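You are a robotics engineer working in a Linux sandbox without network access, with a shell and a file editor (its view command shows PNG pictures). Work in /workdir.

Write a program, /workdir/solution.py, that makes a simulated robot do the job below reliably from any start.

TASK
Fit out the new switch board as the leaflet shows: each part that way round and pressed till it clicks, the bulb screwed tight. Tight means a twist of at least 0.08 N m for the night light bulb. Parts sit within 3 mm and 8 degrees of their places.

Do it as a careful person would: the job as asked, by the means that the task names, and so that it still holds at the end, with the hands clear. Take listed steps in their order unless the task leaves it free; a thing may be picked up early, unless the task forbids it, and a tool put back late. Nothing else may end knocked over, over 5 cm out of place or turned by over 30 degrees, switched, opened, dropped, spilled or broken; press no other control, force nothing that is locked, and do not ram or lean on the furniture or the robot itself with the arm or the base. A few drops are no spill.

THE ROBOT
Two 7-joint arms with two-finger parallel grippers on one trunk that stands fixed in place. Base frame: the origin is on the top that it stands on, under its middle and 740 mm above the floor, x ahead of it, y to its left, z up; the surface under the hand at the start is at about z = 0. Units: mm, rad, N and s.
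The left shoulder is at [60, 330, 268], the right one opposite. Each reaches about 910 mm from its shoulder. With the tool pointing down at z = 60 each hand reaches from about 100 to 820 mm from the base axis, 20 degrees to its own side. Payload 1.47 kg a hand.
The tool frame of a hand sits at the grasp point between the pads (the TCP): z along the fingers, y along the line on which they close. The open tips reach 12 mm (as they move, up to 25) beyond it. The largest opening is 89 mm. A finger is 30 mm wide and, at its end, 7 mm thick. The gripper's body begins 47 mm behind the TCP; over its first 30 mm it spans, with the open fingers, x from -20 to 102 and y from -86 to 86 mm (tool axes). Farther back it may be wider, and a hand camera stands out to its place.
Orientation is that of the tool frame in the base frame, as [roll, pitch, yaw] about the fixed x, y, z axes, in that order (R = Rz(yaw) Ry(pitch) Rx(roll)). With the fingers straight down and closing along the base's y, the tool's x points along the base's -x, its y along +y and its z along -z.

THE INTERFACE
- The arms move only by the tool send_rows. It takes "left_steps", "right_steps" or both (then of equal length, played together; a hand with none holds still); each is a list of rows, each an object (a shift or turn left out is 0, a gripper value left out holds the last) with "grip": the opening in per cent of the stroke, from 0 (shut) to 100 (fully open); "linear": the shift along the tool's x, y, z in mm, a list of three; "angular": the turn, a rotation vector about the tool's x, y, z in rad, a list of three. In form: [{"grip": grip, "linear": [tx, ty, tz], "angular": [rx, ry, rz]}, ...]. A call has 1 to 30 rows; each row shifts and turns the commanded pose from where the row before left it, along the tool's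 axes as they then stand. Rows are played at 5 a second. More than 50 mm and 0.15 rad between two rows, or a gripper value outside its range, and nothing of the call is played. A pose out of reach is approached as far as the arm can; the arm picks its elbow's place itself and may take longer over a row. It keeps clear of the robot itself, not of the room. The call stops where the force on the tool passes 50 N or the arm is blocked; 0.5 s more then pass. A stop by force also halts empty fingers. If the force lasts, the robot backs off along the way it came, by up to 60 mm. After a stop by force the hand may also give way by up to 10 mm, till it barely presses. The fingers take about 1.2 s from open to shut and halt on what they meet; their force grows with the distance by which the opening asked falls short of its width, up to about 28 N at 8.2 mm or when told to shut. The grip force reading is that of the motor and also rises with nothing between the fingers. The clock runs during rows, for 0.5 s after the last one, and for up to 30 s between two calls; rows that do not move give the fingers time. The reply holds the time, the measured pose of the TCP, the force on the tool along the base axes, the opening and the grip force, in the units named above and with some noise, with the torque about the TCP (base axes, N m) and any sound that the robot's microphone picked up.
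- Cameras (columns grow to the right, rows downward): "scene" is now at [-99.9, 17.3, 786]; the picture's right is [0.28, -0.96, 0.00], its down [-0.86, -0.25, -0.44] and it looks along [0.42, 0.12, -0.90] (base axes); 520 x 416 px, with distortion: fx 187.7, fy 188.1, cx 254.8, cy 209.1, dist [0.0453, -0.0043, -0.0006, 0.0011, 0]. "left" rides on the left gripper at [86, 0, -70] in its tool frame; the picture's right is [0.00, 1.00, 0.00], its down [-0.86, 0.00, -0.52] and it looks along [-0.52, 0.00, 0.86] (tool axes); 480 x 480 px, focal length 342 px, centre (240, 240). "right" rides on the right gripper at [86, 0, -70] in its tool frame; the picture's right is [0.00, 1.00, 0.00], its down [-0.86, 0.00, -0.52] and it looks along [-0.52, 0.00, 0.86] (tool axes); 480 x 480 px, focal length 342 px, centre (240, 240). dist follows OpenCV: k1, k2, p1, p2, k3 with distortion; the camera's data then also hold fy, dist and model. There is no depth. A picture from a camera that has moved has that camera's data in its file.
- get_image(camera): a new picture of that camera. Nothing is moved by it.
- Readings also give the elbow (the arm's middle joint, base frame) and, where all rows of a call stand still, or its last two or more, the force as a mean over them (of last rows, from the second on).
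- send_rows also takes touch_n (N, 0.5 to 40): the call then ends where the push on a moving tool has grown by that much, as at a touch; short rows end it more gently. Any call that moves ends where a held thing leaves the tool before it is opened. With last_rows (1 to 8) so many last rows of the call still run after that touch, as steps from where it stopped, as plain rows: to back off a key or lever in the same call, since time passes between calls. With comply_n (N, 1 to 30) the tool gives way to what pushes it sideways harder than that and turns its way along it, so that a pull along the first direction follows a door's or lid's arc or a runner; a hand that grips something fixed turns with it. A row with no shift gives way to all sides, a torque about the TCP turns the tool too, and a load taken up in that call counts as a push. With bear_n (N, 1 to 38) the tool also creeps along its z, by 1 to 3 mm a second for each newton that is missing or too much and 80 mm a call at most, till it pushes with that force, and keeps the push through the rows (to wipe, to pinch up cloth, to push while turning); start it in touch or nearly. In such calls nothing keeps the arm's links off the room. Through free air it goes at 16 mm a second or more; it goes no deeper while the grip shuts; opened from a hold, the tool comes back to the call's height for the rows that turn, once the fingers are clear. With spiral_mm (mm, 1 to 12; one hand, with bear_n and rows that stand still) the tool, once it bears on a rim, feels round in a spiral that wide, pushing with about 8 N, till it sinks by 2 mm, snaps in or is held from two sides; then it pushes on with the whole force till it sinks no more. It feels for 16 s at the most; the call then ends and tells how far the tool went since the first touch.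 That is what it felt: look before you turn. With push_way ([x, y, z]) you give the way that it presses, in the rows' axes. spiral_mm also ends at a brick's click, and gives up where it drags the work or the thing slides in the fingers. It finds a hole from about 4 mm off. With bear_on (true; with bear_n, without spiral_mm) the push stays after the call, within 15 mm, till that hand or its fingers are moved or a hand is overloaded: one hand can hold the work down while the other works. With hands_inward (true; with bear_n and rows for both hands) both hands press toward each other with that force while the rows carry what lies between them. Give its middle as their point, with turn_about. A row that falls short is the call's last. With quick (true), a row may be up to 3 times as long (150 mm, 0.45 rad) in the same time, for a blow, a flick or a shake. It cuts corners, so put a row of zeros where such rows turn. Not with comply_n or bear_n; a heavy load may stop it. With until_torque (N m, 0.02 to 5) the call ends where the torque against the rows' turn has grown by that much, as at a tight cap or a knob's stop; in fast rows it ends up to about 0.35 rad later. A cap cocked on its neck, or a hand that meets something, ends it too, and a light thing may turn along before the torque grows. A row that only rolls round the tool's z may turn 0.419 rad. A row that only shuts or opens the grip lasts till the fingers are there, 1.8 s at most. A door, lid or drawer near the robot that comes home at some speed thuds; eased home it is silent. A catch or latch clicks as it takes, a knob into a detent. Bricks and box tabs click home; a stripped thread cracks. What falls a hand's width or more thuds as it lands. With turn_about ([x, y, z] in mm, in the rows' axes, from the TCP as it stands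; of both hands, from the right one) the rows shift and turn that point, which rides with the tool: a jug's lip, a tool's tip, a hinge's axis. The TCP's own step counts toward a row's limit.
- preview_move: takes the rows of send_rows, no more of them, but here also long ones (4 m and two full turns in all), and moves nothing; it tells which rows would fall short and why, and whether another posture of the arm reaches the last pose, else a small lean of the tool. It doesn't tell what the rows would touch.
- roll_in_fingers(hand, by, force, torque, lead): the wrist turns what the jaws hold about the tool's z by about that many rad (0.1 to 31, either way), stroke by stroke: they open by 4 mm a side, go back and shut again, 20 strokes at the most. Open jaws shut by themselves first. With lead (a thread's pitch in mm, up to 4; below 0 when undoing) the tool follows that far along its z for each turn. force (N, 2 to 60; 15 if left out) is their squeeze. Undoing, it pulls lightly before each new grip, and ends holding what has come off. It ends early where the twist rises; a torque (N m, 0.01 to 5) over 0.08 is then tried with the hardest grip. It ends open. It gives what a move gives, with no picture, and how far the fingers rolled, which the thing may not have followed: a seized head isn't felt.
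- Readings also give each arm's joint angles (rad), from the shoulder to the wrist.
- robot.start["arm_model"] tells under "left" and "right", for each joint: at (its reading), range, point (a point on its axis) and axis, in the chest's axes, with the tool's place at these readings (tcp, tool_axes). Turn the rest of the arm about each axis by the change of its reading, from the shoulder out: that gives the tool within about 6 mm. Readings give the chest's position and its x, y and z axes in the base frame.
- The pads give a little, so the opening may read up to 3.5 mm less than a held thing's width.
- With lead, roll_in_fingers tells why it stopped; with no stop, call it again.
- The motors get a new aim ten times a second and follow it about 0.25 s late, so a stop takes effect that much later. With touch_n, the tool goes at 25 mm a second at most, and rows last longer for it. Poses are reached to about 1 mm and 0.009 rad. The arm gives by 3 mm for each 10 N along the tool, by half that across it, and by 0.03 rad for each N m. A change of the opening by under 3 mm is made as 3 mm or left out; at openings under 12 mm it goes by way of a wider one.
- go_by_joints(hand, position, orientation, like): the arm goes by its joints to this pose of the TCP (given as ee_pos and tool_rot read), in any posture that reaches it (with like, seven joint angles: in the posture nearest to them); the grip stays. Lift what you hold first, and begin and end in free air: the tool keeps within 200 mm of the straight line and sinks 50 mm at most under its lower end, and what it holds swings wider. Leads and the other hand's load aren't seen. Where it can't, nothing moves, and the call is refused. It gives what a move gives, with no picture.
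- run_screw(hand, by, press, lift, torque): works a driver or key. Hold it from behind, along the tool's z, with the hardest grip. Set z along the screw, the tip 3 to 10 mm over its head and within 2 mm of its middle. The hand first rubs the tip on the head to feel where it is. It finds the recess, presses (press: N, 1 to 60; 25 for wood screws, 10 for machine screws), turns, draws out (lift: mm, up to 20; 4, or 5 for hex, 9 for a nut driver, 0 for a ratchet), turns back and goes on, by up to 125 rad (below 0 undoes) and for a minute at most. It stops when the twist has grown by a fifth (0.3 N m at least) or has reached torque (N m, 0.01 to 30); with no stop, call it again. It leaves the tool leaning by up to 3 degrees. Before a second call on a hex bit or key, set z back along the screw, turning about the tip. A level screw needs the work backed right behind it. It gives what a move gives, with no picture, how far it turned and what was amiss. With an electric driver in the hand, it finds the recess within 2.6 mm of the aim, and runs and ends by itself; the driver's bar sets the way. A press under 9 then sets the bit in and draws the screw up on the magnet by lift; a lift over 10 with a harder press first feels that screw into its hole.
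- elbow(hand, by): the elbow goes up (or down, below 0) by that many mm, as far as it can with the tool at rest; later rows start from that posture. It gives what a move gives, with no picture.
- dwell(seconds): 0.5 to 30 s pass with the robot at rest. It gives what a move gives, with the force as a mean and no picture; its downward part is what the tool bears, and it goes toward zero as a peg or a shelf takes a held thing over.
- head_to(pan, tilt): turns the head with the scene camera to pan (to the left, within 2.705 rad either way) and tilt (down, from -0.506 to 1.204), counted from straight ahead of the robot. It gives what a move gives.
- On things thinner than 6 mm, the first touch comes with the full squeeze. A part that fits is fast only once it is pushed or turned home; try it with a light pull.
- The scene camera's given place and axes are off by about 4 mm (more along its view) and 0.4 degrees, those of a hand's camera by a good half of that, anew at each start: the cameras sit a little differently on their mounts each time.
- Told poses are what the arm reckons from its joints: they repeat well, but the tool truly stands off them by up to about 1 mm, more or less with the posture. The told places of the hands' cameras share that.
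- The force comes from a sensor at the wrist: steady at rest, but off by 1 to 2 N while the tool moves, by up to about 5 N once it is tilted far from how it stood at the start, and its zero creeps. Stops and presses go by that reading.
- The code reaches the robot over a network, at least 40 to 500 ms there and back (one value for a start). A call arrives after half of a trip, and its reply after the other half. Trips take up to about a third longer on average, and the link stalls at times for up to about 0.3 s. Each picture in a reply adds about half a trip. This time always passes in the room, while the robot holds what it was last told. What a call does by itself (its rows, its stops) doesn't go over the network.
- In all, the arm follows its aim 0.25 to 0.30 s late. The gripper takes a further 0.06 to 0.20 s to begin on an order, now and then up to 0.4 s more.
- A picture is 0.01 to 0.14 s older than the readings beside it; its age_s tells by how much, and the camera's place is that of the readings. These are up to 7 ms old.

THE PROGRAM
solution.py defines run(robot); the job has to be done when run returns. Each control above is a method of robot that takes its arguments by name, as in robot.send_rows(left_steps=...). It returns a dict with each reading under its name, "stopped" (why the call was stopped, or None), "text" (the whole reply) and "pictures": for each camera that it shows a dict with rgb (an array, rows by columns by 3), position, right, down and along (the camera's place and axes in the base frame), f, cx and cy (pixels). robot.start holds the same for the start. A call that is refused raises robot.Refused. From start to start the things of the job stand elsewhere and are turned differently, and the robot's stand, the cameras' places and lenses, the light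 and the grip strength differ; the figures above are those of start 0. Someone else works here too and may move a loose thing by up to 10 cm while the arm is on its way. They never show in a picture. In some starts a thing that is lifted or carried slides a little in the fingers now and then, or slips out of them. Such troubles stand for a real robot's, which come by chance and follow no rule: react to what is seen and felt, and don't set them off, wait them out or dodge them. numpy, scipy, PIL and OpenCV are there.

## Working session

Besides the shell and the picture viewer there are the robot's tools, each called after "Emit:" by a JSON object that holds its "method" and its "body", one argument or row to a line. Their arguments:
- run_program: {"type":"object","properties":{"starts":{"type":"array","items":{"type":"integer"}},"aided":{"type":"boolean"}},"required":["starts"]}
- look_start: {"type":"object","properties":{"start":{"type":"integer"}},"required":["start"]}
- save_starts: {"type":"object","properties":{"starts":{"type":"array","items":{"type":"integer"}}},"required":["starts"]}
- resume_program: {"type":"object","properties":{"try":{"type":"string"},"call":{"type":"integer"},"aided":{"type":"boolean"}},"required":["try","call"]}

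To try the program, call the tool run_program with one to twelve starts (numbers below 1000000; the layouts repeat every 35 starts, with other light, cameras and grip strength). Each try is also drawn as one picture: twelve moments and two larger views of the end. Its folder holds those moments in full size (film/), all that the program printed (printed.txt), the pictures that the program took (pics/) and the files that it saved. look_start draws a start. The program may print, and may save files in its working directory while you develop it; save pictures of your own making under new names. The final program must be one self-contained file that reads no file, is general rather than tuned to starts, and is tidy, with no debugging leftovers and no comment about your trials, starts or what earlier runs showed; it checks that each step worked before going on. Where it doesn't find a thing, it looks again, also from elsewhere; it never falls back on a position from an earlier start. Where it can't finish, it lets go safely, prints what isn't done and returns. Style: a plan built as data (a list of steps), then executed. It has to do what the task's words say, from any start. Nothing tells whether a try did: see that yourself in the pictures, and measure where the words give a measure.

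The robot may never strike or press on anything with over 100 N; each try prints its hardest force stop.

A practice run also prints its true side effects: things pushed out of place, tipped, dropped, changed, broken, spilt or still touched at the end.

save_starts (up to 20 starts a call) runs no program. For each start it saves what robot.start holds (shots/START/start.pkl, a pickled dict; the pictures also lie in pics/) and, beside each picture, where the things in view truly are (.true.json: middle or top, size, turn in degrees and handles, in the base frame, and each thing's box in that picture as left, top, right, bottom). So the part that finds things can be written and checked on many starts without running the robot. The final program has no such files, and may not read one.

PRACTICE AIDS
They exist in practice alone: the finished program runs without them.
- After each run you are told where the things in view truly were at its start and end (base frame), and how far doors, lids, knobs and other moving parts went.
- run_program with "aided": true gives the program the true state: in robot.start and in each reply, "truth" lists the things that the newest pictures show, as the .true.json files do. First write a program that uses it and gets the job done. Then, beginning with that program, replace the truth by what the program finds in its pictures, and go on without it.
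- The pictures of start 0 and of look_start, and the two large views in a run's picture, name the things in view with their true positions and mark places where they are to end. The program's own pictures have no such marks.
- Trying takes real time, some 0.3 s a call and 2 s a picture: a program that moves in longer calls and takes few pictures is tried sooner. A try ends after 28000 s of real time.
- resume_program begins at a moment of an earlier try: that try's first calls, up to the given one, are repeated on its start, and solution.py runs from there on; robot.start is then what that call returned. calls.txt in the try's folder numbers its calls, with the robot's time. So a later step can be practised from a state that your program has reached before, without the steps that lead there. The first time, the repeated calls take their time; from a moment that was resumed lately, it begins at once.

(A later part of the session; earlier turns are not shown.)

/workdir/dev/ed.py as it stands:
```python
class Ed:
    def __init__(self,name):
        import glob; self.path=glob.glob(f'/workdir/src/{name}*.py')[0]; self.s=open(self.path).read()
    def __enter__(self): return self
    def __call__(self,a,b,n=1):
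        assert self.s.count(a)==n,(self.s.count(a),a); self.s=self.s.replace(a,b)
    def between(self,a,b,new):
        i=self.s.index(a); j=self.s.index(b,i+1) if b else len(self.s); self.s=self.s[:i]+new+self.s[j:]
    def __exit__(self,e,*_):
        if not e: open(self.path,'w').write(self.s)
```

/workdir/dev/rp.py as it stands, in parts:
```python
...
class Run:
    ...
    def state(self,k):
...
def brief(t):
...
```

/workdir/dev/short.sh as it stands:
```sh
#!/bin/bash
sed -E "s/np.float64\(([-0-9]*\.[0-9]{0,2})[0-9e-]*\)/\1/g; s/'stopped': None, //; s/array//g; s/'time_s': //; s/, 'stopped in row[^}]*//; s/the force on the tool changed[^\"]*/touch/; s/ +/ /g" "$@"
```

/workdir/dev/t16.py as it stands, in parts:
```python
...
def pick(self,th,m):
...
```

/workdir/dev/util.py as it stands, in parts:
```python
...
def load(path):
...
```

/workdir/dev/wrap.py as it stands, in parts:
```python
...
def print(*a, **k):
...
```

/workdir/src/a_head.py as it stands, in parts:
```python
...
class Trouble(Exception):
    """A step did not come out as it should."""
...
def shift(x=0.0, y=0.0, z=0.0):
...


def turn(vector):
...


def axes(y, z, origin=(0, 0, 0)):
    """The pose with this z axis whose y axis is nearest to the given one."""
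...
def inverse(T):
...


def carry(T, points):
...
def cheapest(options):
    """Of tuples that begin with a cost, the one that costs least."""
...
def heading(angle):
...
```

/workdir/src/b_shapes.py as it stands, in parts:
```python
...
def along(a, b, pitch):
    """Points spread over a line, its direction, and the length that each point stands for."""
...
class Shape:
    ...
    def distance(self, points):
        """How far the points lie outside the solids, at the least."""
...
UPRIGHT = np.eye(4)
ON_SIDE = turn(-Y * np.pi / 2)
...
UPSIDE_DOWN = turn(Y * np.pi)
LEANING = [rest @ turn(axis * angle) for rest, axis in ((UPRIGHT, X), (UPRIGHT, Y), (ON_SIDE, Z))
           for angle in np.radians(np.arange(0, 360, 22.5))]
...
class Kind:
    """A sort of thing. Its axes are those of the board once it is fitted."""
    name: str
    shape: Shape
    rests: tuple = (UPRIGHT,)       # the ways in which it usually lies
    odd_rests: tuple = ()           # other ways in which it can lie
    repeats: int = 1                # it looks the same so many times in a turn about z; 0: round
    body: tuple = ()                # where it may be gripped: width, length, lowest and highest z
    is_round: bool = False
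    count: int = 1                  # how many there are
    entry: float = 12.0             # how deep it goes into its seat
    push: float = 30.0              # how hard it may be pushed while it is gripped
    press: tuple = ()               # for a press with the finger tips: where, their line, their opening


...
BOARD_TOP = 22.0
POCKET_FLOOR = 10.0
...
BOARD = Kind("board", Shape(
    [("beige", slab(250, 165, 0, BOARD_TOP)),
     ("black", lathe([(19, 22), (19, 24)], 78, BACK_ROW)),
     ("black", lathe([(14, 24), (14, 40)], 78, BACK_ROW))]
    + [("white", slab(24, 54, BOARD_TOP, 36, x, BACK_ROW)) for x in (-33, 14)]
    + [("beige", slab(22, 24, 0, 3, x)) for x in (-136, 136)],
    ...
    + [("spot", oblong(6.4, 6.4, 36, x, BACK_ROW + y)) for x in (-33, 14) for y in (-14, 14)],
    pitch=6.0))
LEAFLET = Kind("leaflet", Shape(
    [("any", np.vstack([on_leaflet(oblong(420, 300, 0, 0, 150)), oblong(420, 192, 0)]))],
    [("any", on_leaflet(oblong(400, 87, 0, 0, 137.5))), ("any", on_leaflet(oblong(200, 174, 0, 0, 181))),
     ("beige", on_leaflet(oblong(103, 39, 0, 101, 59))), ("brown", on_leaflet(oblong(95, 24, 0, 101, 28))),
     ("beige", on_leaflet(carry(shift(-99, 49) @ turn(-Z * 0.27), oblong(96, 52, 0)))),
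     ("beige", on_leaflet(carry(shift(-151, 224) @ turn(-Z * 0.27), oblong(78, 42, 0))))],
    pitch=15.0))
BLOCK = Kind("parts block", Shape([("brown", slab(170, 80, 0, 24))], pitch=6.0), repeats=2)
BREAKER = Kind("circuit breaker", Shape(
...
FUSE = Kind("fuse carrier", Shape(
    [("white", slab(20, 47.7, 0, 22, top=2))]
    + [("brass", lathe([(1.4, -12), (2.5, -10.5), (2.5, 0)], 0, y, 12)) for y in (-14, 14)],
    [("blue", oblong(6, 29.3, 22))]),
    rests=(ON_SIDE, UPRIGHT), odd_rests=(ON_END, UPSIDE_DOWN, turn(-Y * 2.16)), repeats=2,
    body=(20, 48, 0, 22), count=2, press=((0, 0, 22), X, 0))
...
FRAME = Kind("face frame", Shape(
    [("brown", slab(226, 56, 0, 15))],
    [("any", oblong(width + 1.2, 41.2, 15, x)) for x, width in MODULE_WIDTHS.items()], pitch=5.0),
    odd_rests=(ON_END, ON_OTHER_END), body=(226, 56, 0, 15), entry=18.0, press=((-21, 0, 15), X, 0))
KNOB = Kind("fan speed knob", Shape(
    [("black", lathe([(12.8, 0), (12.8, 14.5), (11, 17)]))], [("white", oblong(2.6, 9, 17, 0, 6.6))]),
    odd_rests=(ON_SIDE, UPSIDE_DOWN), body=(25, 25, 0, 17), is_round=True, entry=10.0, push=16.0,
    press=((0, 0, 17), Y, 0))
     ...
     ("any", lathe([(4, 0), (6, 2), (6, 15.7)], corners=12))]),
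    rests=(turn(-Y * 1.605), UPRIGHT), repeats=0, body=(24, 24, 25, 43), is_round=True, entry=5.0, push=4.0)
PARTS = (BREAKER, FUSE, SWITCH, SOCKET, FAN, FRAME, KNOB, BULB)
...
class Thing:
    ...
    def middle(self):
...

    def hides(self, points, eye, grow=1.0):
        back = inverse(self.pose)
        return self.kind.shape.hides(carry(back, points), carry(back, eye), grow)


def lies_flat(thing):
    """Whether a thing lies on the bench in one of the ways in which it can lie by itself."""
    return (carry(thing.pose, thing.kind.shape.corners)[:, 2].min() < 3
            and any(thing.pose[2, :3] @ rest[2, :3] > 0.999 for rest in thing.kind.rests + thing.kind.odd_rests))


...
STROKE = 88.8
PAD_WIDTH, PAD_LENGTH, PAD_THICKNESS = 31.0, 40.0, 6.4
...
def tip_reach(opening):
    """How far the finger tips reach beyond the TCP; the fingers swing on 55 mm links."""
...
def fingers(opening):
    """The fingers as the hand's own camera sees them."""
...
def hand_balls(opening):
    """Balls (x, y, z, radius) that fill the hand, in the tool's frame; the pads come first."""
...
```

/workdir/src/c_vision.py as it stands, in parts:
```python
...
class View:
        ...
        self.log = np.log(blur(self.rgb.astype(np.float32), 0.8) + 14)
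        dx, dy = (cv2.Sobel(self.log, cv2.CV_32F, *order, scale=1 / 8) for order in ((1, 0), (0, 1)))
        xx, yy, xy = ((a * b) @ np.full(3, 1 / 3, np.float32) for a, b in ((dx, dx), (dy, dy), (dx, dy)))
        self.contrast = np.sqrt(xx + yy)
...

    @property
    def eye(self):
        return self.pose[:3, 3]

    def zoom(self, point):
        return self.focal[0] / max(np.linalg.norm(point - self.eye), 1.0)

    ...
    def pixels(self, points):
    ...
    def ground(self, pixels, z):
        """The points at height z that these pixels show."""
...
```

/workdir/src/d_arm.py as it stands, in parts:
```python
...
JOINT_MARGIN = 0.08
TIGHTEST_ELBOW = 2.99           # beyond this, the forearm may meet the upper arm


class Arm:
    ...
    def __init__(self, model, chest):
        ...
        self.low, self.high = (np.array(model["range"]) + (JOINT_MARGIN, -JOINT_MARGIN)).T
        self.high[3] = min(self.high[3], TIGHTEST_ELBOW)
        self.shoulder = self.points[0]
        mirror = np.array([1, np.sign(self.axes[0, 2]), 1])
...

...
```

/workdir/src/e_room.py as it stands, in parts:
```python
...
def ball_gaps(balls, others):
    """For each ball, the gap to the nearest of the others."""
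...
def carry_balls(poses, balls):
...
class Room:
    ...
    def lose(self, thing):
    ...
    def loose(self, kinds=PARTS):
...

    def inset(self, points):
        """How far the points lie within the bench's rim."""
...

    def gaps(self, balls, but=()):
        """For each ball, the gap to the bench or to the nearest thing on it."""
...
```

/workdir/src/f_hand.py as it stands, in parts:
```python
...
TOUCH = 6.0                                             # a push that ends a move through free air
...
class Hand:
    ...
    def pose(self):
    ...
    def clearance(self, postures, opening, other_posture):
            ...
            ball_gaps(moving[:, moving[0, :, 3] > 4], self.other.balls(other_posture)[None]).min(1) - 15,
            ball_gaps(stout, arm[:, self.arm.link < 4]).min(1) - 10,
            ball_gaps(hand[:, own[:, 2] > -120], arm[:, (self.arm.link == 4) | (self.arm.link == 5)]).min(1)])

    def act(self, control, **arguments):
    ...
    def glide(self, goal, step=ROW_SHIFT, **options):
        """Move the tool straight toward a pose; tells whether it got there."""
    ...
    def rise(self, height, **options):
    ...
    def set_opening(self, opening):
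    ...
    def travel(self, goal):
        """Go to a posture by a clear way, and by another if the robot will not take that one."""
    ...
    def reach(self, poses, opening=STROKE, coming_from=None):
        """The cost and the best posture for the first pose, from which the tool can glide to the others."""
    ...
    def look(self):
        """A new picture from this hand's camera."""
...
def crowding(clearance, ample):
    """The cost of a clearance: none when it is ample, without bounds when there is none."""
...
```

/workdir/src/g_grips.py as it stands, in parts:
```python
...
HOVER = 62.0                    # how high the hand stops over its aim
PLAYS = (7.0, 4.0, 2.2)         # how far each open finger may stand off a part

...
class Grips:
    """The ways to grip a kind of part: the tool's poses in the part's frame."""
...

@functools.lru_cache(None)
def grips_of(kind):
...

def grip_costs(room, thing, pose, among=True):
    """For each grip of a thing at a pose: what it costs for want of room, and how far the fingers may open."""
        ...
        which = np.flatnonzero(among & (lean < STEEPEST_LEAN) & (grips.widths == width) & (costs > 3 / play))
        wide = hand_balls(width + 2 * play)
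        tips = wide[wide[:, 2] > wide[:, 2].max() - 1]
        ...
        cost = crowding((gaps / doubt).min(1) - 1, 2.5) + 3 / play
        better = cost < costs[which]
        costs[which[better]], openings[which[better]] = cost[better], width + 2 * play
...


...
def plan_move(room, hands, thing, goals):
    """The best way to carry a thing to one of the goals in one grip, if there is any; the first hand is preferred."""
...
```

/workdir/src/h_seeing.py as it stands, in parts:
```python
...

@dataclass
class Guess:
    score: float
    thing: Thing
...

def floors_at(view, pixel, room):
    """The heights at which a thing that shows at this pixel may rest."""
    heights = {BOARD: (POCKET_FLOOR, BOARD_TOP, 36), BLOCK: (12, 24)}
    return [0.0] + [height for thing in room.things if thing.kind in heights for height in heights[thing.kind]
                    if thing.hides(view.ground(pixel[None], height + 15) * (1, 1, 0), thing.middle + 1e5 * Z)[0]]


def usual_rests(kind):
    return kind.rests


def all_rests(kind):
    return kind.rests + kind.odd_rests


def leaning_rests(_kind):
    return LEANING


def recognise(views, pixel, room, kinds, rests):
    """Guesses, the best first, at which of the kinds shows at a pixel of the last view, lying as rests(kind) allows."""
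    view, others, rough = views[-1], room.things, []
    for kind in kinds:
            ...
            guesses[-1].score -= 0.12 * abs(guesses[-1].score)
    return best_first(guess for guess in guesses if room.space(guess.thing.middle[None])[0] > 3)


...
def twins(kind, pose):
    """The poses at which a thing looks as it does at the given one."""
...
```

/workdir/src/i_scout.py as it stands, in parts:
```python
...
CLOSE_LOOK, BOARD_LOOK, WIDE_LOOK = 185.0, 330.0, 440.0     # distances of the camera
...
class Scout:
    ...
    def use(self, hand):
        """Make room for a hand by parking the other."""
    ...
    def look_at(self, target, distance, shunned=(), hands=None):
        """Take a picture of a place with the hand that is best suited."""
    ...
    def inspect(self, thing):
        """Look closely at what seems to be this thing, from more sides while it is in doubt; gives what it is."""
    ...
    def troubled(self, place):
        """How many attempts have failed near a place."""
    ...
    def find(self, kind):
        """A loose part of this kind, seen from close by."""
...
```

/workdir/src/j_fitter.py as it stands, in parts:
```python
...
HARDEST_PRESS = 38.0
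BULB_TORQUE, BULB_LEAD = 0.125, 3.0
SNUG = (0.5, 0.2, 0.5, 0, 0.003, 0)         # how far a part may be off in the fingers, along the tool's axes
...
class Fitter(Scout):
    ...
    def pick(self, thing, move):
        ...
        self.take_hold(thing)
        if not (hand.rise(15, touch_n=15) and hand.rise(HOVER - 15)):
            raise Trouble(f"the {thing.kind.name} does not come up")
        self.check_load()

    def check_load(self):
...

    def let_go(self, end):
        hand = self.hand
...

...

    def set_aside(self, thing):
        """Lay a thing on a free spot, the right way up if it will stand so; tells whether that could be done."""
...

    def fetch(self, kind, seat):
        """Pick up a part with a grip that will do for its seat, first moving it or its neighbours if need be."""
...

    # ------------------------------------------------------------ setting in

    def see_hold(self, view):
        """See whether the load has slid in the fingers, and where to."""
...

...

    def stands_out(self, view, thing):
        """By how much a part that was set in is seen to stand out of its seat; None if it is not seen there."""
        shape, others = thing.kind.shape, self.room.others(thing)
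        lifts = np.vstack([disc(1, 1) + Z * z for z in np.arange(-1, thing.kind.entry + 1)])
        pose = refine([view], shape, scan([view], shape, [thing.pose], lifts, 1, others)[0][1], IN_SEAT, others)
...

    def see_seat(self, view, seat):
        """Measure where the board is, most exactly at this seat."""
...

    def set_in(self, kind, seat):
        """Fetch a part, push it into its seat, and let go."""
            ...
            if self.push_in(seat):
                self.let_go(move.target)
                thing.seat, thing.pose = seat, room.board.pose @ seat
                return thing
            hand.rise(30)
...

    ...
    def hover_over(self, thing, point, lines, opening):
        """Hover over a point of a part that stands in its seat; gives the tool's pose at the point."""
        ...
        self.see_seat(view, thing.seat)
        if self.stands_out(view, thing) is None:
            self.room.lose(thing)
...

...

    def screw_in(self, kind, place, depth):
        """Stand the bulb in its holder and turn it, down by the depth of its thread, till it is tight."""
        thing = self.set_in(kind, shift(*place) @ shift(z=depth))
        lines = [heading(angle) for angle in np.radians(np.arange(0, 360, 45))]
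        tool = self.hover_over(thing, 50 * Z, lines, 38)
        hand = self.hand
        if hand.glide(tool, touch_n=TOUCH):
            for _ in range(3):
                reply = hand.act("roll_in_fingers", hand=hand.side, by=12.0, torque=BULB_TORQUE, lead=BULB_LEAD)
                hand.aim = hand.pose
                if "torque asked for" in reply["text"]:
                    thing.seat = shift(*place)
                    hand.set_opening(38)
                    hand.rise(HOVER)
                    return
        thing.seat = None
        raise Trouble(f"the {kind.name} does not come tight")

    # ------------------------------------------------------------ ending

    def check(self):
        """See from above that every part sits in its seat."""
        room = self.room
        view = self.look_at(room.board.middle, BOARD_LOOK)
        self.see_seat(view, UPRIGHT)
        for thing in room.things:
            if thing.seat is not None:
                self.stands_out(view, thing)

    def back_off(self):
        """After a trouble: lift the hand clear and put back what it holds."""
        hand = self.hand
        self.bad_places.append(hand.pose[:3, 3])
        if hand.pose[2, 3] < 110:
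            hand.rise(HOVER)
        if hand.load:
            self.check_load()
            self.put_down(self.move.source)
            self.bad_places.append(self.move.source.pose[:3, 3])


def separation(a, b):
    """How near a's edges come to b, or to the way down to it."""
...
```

```bash
cd /workdir/dev && python3 - <<'E'
from ed import Ed
with Ed('d_') as e:
    e('TIGHTEST_ELBOW = 2.99           # beyond this, the forearm may meet the upper arm\n','')
    e('        self.high[3] = min(self.high[3], TIGHTEST_ELBOW)\n','')
with Ed('f_') as e:
    e('''            ball_gaps(stout, arm[:, self.arm.link < 4]).min(1) - 10,
''','''            ball_gaps(stout, arm[:, self.arm.link < 4]).min(1) - 10,
            2 * (ball_gaps(arm[:, self.arm.link == 5], arm[:, self.arm.link < 3]).min(1) - 16),
''')
with Ed('b_') as e:
    e('''    is_round: bool = False
''','''    stub: tuple = ()                # the same for a thinner place that will do at a pinch
    is_round: bool = False
    floors: tuple = ()              # the heights at which other things can rest on it
''')
    e('''    pitch=6.0))
LEAFLET''','''    pitch=6.0), floors=(POCKET_FLOOR, BOARD_TOP, 36))
LEAFLET''')
    e('pitch=6.0), repeats=2)','pitch=6.0), repeats=2, floors=(12, 24))')
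    e('''repeats=0, body=(24, 24, 25, 43), is_round=True, entry=5.0, push=4.0)''','''repeats=0, body=(24, 24, 25, 43), stub=(12, 12, 1, 11),
    is_round=True, entry=5.0, push=4.0)''')
    e('''    def hides(self, points, eye, grow=1.0):
''','''    @property
    def bottom(self):
        return carry(self.pose, self.kind.shape.corners)[:, 2].min()

    def hides(self, points, eye, grow=1.0):
''')
    e('''    return (carry(thing.pose, thing.kind.shape.corners)[:, 2].min() < 3
            and any(thing.pose[2, :3] @ rest[2, :3] > 0.999 for rest in thing.kind.rests + thing.kind.odd_rests))
''','''    return thing.bottom < 3 and any(thing.pose[2, :3] @ rest[2, :3] > 0.999 for rest in all_rests(thing.kind))
''')
    e('''def lies_flat(thing):''','''def usual_rests(kind):
    return kind.rests


def all_rests(kind):
    return kind.rests + kind.odd_rests


def leaning_rests(kind):
    """The ways in which a thing may lean on another."""
    angles = np.radians((-12, -6, 6, 12) if kind is FRAME else np.arange(0, 360, 22.5))
    return [rest @ turn(axis * angle) for rest, axis in ((UPRIGHT, X), (UPRIGHT, Y), (ON_SIDE, Z)) for angle in angles]


def lies_flat(thing):''')
    e.between('LEANING = [','\n\n@dataclass','')
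with Ed('e_') as e:
    e('''    def inset(self, points):''','''    def floors(self, place):
        """The heights at which a thing with its middle over this place can rest."""
        for thing in self.things:
            if thing.kind.floors and (abs(carry(inverse(thing.pose), place)) < thing.kind.shape.highs[0])[:2].all():
                return thing.kind.floors
        return (0,)

    def has_room_for(self, thing):
        """Whether a thing could be where it is without being sunk in another."""
        return (thing.bottom > min(self.floors(thing.middle)) - 5
                and self.space(thing.middle[None], self.loose([BOARD, BLOCK]))[0] > 3)

    def inset(self, points):''')
with Ed('h_') as e:
    e.between('def floors_at(','def recognise(','''def floors_at(view, pixel, room):
    """The heights at which a thing that shows at this pixel may rest."""
    raised = BOARD.floors + BLOCK.floors
    return [0] + [height for height in raised if height in room.floors(view.ground(pixel, height + 15))]


''')
    e('if room.space(guess.thing.middle[None])[0] > 3)','if room.has_room_for(guess.thing))')
with Ed('g_') as e:
    e.between('@functools.lru_cache(None)','def grip_costs','''def grips_on(kind, body):
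    """The grips on one place of a part: the tool's pose, the width between the pads, and the cost."""
    width, length, low, high = body
    size = np.array([width, length, high - low])
    ways = [(heading(bearing), Z) for bearing in np.radians(np.arange(0, 360, 30 if kind.is_round else 90))]
    if kind is not FUSE and body is kind.body:
        ways += [(Z, X), (-Z, X)]
    for across, up in ways:
        beside, centre = np.cross(up, across), Z * (low + high) / 2
        span, breadth, height = abs(np.array([across, beside, up])) @ size
        if kind.is_round:
            span, breadth, height = width, 6.0, 6.0 if across[2] else height
        if across[2]:
            span, centre = 2 * kind.shape.half[2], kind.shape.middle
        if span > STROKE - 10:
            continue
        face = centre + along(-beside * breadth / 2, beside * breadth / 2, 2)[0][:, None]
        face = (face + along(-up * height / 2, up * height / 2, 1.5)[0]).reshape(-1, 3)
        wider = kind.shape.edge[abs((kind.shape.edge - centre) @ across) > span / 2 + 1]
        long = breadth > STROKE
        leans = (-15, 0, 15) if long else np.arange(-180, 180, 15 if kind.is_round or across[2] else 7.5)
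        asides = (0, -20, 20, -45, 45, -75, 75) if long else (0, -4, 4, -8, 8)
        for lean, aside, depth in itertools.product(np.radians(leans), asides, (-9, -7, -5, -2, 1, 4, 8)):
            tips = axes(across, -up * math.cos(lean) - beside * math.sin(lean), centre) @ shift(aside, 0, depth)
            covered = between_pads(tips, face, -1)
            share = covered.mean() * max(1, breadth * height / 700)
            if share > (0.55 + 0.4 * abs(across[2]) if kind.is_round else 0.14) and not between_pads(tips, wider, 2).any():
                off_centre = abs((face[covered].mean(0) - centre) @ beside)
                cost = 3 * (1 - min(share, 0.8)) + 0.05 * off_centre + 0.02 * abs(aside)
                yield tips @ shift(z=-tip_reach(span)), span, cost + 3 * abs(across[2]) + 4 * (body is kind.stub)


def between_pads(tips, points, grow):
    """Which points lie between the pads, grown by so much, if the finger tips are at this pose."""
    local = carry(inverse(tips), points)
    return (abs(local[:, 0]) < PAD_WIDTH / 2 + grow) & (local[:, 2] < grow)


@functools.lru_cache(None)
def grips_of(kind):
    found = [grip for body in (kind.body, kind.stub) if body for grip in grips_on(kind, body)]
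    poses, widths, costs = map(np.array, zip(*found))
    return Grips(poses, widths.round(), costs - costs.min())


def tightness(room, tools, balls, thing):
    """For each pose of the tool, the cost of how near its balls come to anything but this thing."""
    doubt = 1.2 + 0.035 * np.minimum(np.linalg.norm(balls[:, [0, 2]] - (0, 20), axis=1), 150)
    return crowding((room.gaps(carry_balls(tools, balls), [thing]) / doubt).min(1) - 1, 2.5)


''')
    e.between('        wide = hand_balls(width','        better = ','''        shut = hand_balls(width)
        balls = np.vstack([hand_balls(width + 2 * play), shut[shut[:, 3] == PAD_THICKNESS / 2]])
        cost = tightness(room, tools[which], balls, thing) + 3 / play
''')
    e.s=e.s.rstrip('\n')+'''


def shoves(room, thing, way):
    """The ways to push a thing along a direction with the shut fingers: the cost and the tool's first pose."""
    balls, side, back = hand_balls(0), np.cross(Z, way), inverse(thing.pose)
    leans = [0 * Z] + [slope * toward for slope in (0.4, 0.9) for toward in (way, -way, side, -side)]
    for closing, lean, aside in itertools.product((way, -way, side, -side), leans, (0, -9, 9, -18, 18)):
        tool = axes(closing, lean - Z, thing.middle + aside * side) @ shift(z=-tip_reach(0))
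        tool[2, 3] += thing.bottom + 5 - (carry(tool, balls[:, :3])[:, 2] - balls[:, 3]).min()
        while (thing.kind.shape.distance(carry(back @ tool, balls[:, :3])) - balls[:, 3]).min() < 3:
            tool[:3, 3] -= 3 * way
        track = np.array([shift(*way * distance) @ tool for distance in np.linspace(0, SHOVE, 4)])
        yield tightness(room, track, balls, thing).max() + 2 * np.linalg.norm(lean) + 0.1 * abs(aside), tool


def plan_shove(room, hands, thing):
    """The best way to push a thing into the open: the hand, its hovering posture, the tool's first and last pose."""
    def space(*offsets):
        return min(room.space(points + offset, [thing]).min() for offset in offsets)

    points, options = carry(thing.pose, thing.kind.shape.edge[::3]), []
    for way in map(heading, np.radians(np.arange(0, 360, 22.5))):
        end = way * SHOVE
        if space(0.2 * end, 0.5 * end, end) > min(space(0), 3) - 1.5 and room.inset(thing.middle + end) > 40:
            gain = min(space(end, end + 50 * Z, end + 100 * Z), 40) / 8
            options += [(cost - gain, tool, shift(*end) @ tool) for cost, tool in shoves(room, thing, way)]
    best = (math.inf,)
    for cost, first, last in sorted(options, key=lambda option: option[0])[:40]:
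        for hand in hands:
            if cost + 2 < best[0]:
                effort, hover = hand.reach([shift(z=HOVER) @ first, first, last], 0)
                best = cheapest([best, (cost + effort, hand, hover, first, last)])
    if len(best) == 1:
        raise Trouble(f"there is no room to get at the {thing.kind.name}")
    return best[1:]


'''
    e('PLAYS = (','SHOVE = 50.0                    # how far a part is pushed out of a tight place\nPLAYS = (')
with Ed('j_') as e:
    e.between('    def fetch(self','    # ------------------------------------------------------------ setting in','''    def shove(self, thing):
        """Push a thing into the open with the shut fingers."""
        hand, hover, first, last = plan_shove(self.room, self.hands, thing)
        self.use(hand).set_opening(0)
        hand.travel(hover)
        if hand.glide(first, touch_n=TOUCH):
            hand.glide(last, step=3, touch_n=TOUCH)
            thing.pose = shift(*(hand.pose - first)[:2, 3]) @ thing.pose
            hand.glide(shift(*0.1 * (first - last)[:3, 3]) @ hand.aim)
        hand.rise(HOVER)

    def make_room(self, thing):
        """Get a thing out of an awkward place: lay it aside, or else a neighbour of it, or else push it away."""
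        room = self.room
        if self.troubled(thing.middle) < 4 and self.set_aside(thing):
            return
        for other in room.loose():
            if other is not thing and other in room.things and separation(other, thing) < 25:
                other = self.inspect(other)
                if other and self.set_aside(other):
                    return
        if thing in room.things:
            self.shove(thing)

    def fetch(self, kind, seat):
        """Pick up a part with a grip that will do for its seat, first moving it or others if need be."""
        room = self.room
        for _ in range(6):
            thing, seated = self.find(kind), Thing(kind, room.board.pose @ seat)
            in_the_way = [other for other in room.loose() if other is not thing and separation(other, seated) < 8]
            pointer_unseen = kind is KNOB and thing.pose[2, 2] < 0.9
            if in_the_way:
                thing = self.inspect(in_the_way[0])
            elif self.troubled(thing.middle) < 2 and not pointer_unseen:
                move = plan_move(room, self.hands, thing, twins(kind, seated.pose))
                if move:
                    self.pick(thing, move)
                    return thing
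            if thing:
                self.make_room(thing)
        raise Trouble(f"the {kind.name} cannot be gripped so that it goes into its seat")

''')
    e('''        if not (hand.rise(15, touch_n=15) and hand.rise(HOVER - 15)):
            raise Trouble(f"the {thing.kind.name} does not come up")
''','''        if not hand.rise(15, touch_n=15):
            self.check_load()
            self.lower(move.source.opening)
            raise Trouble(f"the {thing.kind.name} does not come up")
        hand.rise(HOVER - 15)
''')
    e.between('    def let_go(self','    def set_aside','''    def let_go(self, opening):
        hand = self.hand
        hand.set_opening(opening)
        hand.load = None
        hand.rise(HOVER)

    def lower(self, opening):
        """Set the load down on whatever is under it."""
        self.hand.rise(-self.hand.load.bottom - 2, touch_n=4)
        self.let_go(opening)

    def put_down(self, end):
        """Set the load down at one end of the move."""
        hand = self.hand
        hand.travel(end.hover)
        self.check_load()
        self.see_hold(hand.look())
        hand.glide(shift(z=20) @ end.pose @ inverse(hand.hold), touch_n=TOUCH)
        hand.glide(shift(z=-1) @ end.pose @ inverse(hand.hold), touch_n=4)
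        self.let_go(end.opening)

''')
    e('self.let_go(move.target)','self.let_go(move.target.opening)')
    e.between('    def screw_in(self','def separation','''    def screw_in(self, kind, place, depth):
        """Stand the bulb in its holder and turn it, down by the depth of its thread, till it is tight."""
        thing = self.set_in(kind, shift(*place) @ shift(z=depth))
        lines = [heading(angle) for angle in np.radians(np.arange(0, 360, 45))]
        for _ in range(3):
            tool = self.hover_over(thing, 50 * Z, lines, BULB_OPENING)
            tight = self.hand.glide(tool, touch_n=TOUCH) and any(self.roll(12.0) for _ in range(3))
            self.let_go(BULB_OPENING)
            self.hand.set_opening(STROKE)
            self.seat(thing, shift(*place))
            height = self.stands_out(self.hand.look(), thing, depth + 2)
            if height is None:
                break
            if tight and height < 3:
                return
            self.seat(thing, shift(*place) @ shift(z=height))
        self.room.lose(thing)
        raise Trouble(f"the {kind.name} does not come tight")

    def roll(self, angle):
        """Turn the bulb between the fingers; tells whether it has come tight."""
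        hand = self.hand
        reply = hand.act("roll_in_fingers", hand=hand.side, by=angle, torque=BULB_TORQUE, lead=BULB_LEAD)
        hand.aim = hand.pose
        return "torque asked for" in reply["text"]

    # ------------------------------------------------------------ ending

    def check(self):
        """See from above, with the hands well clear, that every part sits in its seat."""
        room, eyes = self.room, []
        doubtful = [thing for thing in room.things if thing.seat is not None]
        while doubtful and len(eyes) < 3:
            view = self.look_at(room.board.middle, BOARD_LOOK, eyes)
            eyes.append(view.eye)
            self.see_seat(view, UPRIGHT)
            doubtful = [thing for thing in doubtful if self.stands_out(view, thing, 2) is None]
        if doubtful:
            raise Trouble("not seen in its seat: " + ", ".join(thing.kind.name for thing in doubtful))

    def back_off(self):
        """After a trouble: lift the hand clear and put back what it holds."""
        hand = self.hand
        self.bad_places.append(self.move.source.pose[:3, 3] if hand.load else hand.pose[:3, 3])
        if hand.pose[2, 3] < 110:
            hand.rise(HOVER)
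        try:
            if hand.load:
                self.check_load()
                self.put_down(self.move.source)
        finally:
            if hand.load:
                self.lower(self.move.source.opening)


''')
    e('BULB_TORQUE, BULB_LEAD = 0.125, 3.0','BULB_TORQUE, BULB_LEAD, BULB_OPENING = 0.125, 3.0, 38.0')
    e('''    def stands_out(self, view, thing):
        """By how much a part that was set in is seen to stand out of its seat; None if it is not seen there."""''','''    def stands_out(self, view, thing, most):
        """By how much, up to most, a part is seen to stand out of its seat; None if it is not seen there."""''')
    e('np.arange(-1, thing.kind.entry + 1)','np.arange(-1, most + 1)')
    e('if self.stands_out(view, thing) is None:','if self.stands_out(view, thing, thing.kind.entry) is None:')
    e('                thing.seat, thing.pose = seat, room.board.pose @ seat\n','                self.seat(thing, seat)\n')
    e('''    def set_in(self, kind, seat):''','''    def seat(self, thing, seat):
        thing.seat, thing.pose = seat, self.room.board.pose @ seat

    def set_in(self, kind, seat):''')
E
cat > t29.py <<'E'
from rp import *
for a in sys.argv[1:]:
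    n,k,name=a.split(':'); f,v=Run(n).state(int(k)); room=f.room
    th=min([t for t in room.loose() if name in t.kind.name],key=lambda t:math.dist(v.pixels(t.middle),(240,200))); print(brief(th)); t0=time.time()
    G=grips_of(th.kind); print(len(G.poses),'grips %.1fs'%(time.time()-t0)); c=grip_costs(room,th,th.pose)[0]; print({w:np.isfinite(c[G.widths==w]).sum() for w in np.unique(G.widths)})
    f.pick=lambda t,m:print('pick',m.hand.side,m.cost,m.width,m.source.opening,(t.pose@m.grip)[:3,2]); f.put_down=lambda e:0; t0=time.time(); print(f.set_aside(th),time.time()-t0); t0=time.time()
    try: h,hov,A,B=plan_shove(room,f.hands,th); print('shove',h.side,A[:3,3],B[:3,3],A[:3,1],A[:3,2],time.time()-t0)
    except Trouble as e: print(e)
E
python3 t29.py 16.10:78:bulb 16.10:19:fuse 16.100:75:bulb | ./short.sh
```

```text
night_light_bulb@[ 240.9 -125.1 12. ] up[1.0, 0.0, -0.03] yaw-63 m0.84 z1.0
3964 grips 1.2s
{12.0: np.int64(16), 24.0: np.int64(0), 56.0: np.int64(0)}
pick right 9.669790574070028 12.0 16.4 [-0.03 -0.02 -1. ]
True 2.2160215377807617
shove right [263.83 -86.25 32.51] [ 217.63 -105.39 32.51] [-0.92 -0.38 0. ] [ 0.14 -0.34 -0.93] 2.4125125408172607
fuse_carrier@[43.2 90.4 10. ] up[1.0, 0.0, 0.0] yaw-101 m0.74 z1.3
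5472 grips 0.5s
{20.0: np.int64(0), 48.0: np.int64(0)}
False 4.582086801528931
shove right [79.27 79.84 32.51] [ 43.92 115.19 32.51] [ 0.71 -0.71 -0. ] [-0.26 -0.26 -0.93] 4.050346374511719
night_light_bulb@[34.2 79.6 12. ] up[1.0, 0.0, -0.03] yaw26 m0.88 z1.0
3964 grips 0.0s
{12.0: np.int64(2), 24.0: np.int64(24), 56.0: np.int64(1)}
False 13.124280452728271
shove right [68.15 83.94 32.51] [ 32.8 119.3 32.51] [ 0.71 -0.71 -0. ] [-0.26 -0.26 -0.93] 3.539952039718628
```

```bash
cd /workdir && wc -l src/* && cat dev/build.sh && cat dev/wrap.py && ls runs | tail -20
```

```text
   100 src/a_head.py
   350 src/b_shapes.py
   329 src/c_vision.py
   113 src/d_arm.py
   130 src/e_room.py
   292 src/f_hand.py
   164 src/g_grips.py
   184 src/h_seeing.py
   205 src/i_scout.py
   355 src/j_fitter.py
    55 src/k_plan.py
  2277 total
#!/bin/bash
# build.sh [extra files]: concatenates src and the extras into solution.py
cd /workdir; cat src/*.py "$@" > solution.py


# ======================================================================== development logging
import pickle, time, traceback
np.set_printoptions(precision=1, suppress=True, linewidth=200)
STATE = {'n': 0, 'pic': 0, 'log': [], 'f': None, 'cpu': time.process_time(), 'depth': 0}
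LOGFILE = open('log.txt', 'w')
_print = print
def print(*a, **k):
    _print(*a, file=LOGFILE, flush=True)
    if not k and len(str(a)) < 400: _print(*a)
def brief(t):
    if t is None: return 'None'
    R = t.pose
    return '%s@%s up%s yaw%.0f m%.2f z%.1f' % (t.kind.name.replace(' ', '_'), t.middle, R[2, :3].round(2).tolist(), math.degrees(math.atan2(R[1, 1], R[0, 1])), t.match, t.zoom)
def say(*a): print('  ' * STATE['depth'], *a, flush=True)
def dump(t): return None if t is None else (t.kind.name, t.pose.copy(), t.zoom, t.match, t.seat)
_call = Link.call
def call(self, control, **a):
    cpu = time.process_time() - STATE['cpu']
    try: r = _call(self, control, **a)
    except Trouble as e:
        say('REFUSED', str(e)[26:50], *([np.round(self.reading[a['hand'] + '_joint angles'], 2).tolist(), np.round(a['like'], 2).tolist()] if 'like' in a else [])); raise
    STATE['n'] += 1
    if r.get('time_s', 0) > STATE.get('t0', 0) + 420: raise TimeoutError
    f = STATE['f']
    if control == 'get_image':
        STATE['pic'] += 1
        say('#%d pic%d %s cpu%.0f' % (STATE['n'], STATE['pic'], a['camera'], cpu))
        if f: STATE['log'].append(dict(n=STATE['n'], pic=STATE['pic'], camera=a['camera'], truth=r.get('truth'),
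            picture={k: v for k, v in r['pictures'][a['camera']].items() if k != 'rgb'},
            reading={k: v for k, v in self.reading.items() if k not in ('pictures', 'truth', 'text')}, things=[dump(t) for t in f.room.things], unknown=f.room.unknown,
            hands={h.side: dict(mounts=list(h.mounts), bench=h.bench_colour, hold=h.hold, parking=h.parking, load=f.room.things.index(h.load) if h.load in f.room.things else None) for h in f.hands}))
    else:
        side = a.get('hand') or ('left' if 'left_steps' in a else 'right')
        rows = a.get(side + '_steps', [])
        o = {k: v for k, v in a.items() if not k.endswith('_steps') and k not in ('hand', 'like', 'orientation', 'position', 'push_way')}
        if rows and 'grip' in rows[0]: o['grip'] = round(rows[0]['grip'])
        say('#%d t%.0f' % (STATE['n'], r.get('time_s', -1)), side[0], control[:4], len(rows) or '', o or '', np.array(r[side + '_ee_pos']), 'F', np.array(r[side + '_force']), 'w', r[side + '_width'],
            ('HEARD ' + str(r['heard'])) if r.get('heard') else '', ('STOP ' + str(r['stopped'])[:70]) if r['stopped'] else '', 'cpu%.0f' % cpu if cpu > 1.5 else '')
        if control == 'roll_in_fingers' or 'spiral_mm' in a: say({k: v for k, v in r.items() if not k.startswith(('left', 'right', 'chest', 'head', 'time')) and k not in ('text', 'pictures', 'truth')})
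    STATE['cpu'] = time.process_time()
    return r
Link.call = call
def show(v):
    if isinstance(v, Thing): return brief(v)
    if isinstance(v, Kind): return v.name
    if isinstance(v, Move): return 'Move %s cost%.1f w%.0f open%.0f/%.0f lean%.0f/%.0f' % (v.hand.side, v.cost, v.width, v.source.opening, v.target.opening, *[math.degrees(math.acos(min(1, -(e.pose @ v.grip)[2, 2]))) for e in (v.source, v.target)])
    if isinstance(v, (float, np.floating)): return '%.2f' % v
    if isinstance(v, (int, bool, np.bool_, str)): return str(v)
    if isinstance(v, np.ndarray) and v.shape == (3,): return str(v)
    return ''
def traced(owner, name, after=None):
    old = owner[name] if isinstance(owner, dict) else getattr(owner, name)
    def new(*a, **k):
        if not after and name not in ('plan_move', 'line_up'): say('>' + name, *[s for s in map(show, a) if s][:1])
        STATE['depth'] += 1
        f = STATE['f']; before = (f.hand.hold, f.room.board and f.room.board.pose, list(f.room.things)) if f else None
        try: r = old(*a, **k)
        finally: STATE['depth'] -= 1
        extra = after(f, before, *a) if after else ''
        if show(r) or extra: say('<' + name, show(r), extra)
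        return r
    if isinstance(owner, dict): owner[name] = new
    else: setattr(owner, name, new)
def twist(T): return '%s %sdeg' % (T[:3, 3], np.degrees(rotation_vector(T)))
traced(globals(), 'plan_move'); traced(globals(), 'find_board'); traced(globals(), 'find_leaflet')
for n in ('notice', 'review'): traced(globals(), n, lambda f, b, *a: ''.join('\n' + '  ' * STATE['depth'] + '     ' + s for s in ['- ' + brief(t) for t in b[2] if t not in f.room.things] + ['+ ' + brief(t) for t in f.room.things if t not in b[2]]))
for n in ('inspect', 'sweep', 'look_at'): traced(Scout, n)
for n in ('pick', 'put_down', 'set_aside', 'press', 'back_off', 'line_up', 'height_over', 'shove'):
    if hasattr(Fitter, n): traced(Fitter, n)
traced(Fitter, 'confirm', lambda f, b, s, t: brief(t))
traced(Fitter, 'see_hold', lambda f, b, *a: twist(inverse(b[0]) @ f.hand.hold))
traced(Fitter, 'see_seat', lambda f, b, s, v, seat: twist(inverse(b[1] @ seat) @ f.room.board.pose @ seat))
_identify = identify
def identify(*a):
    g = _identify(*a); say('identify', *['%.0f %s' % (x.score, brief(x.thing)) for x in [g[0]] + [y for y in g if not alike(y.thing, g[0].thing)][:1]]); return g
_rate = refit
def refit(view, thing, *a):
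    pose, rating = _rate(view, thing, *a)
    if traceback.extract_stack(limit=2)[0].name != 'review': say('refit', thing.kind.name, 'e%.2f c%.2f s%.2f' % (rating.edges, rating.colours, rating.shown))
    return pose, rating
_init = Fitter.__init__
def init(self, robot): _init(self, robot); STATE['f'] = self
Fitter.__init__ = init
_carry_out = carry_out
def carry_out(fitter, step):
    print('=====', step.what, flush=True); STATE['t0'] = fitter.link.reading['time_s']
    try:
        ok = _carry_out(fitter, step)
        if not ok: STATE['fails'] = STATE.get('fails', 0) + 1; print('FAILED', step.what)
        return ok or (step in FITTING and STATE['fails'] < 2)
    finally: pickle.dump(STATE['log'], open('log.pkl', 'wb'))
_run = run
ATTEMPTS = 4
def run(robot):
    pickle.dump({k: v for k, v in robot.start.items() if k != 'pictures'}, open('start.pkl', 'wb'))
    try: _run(robot)
    except Exception as e: print(traceback.format_exc() + ' ' * 400); print(repr(e))

007_start0
008_start0
009_start0
010_start0
011_start0
012_start0
013_start0
013_start1
013_start3
013_start5
014_start0
014_start1
014_start4
014_start5
016_start10
016_start100
016_start28
016_start33
016_start58
016_start9
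```

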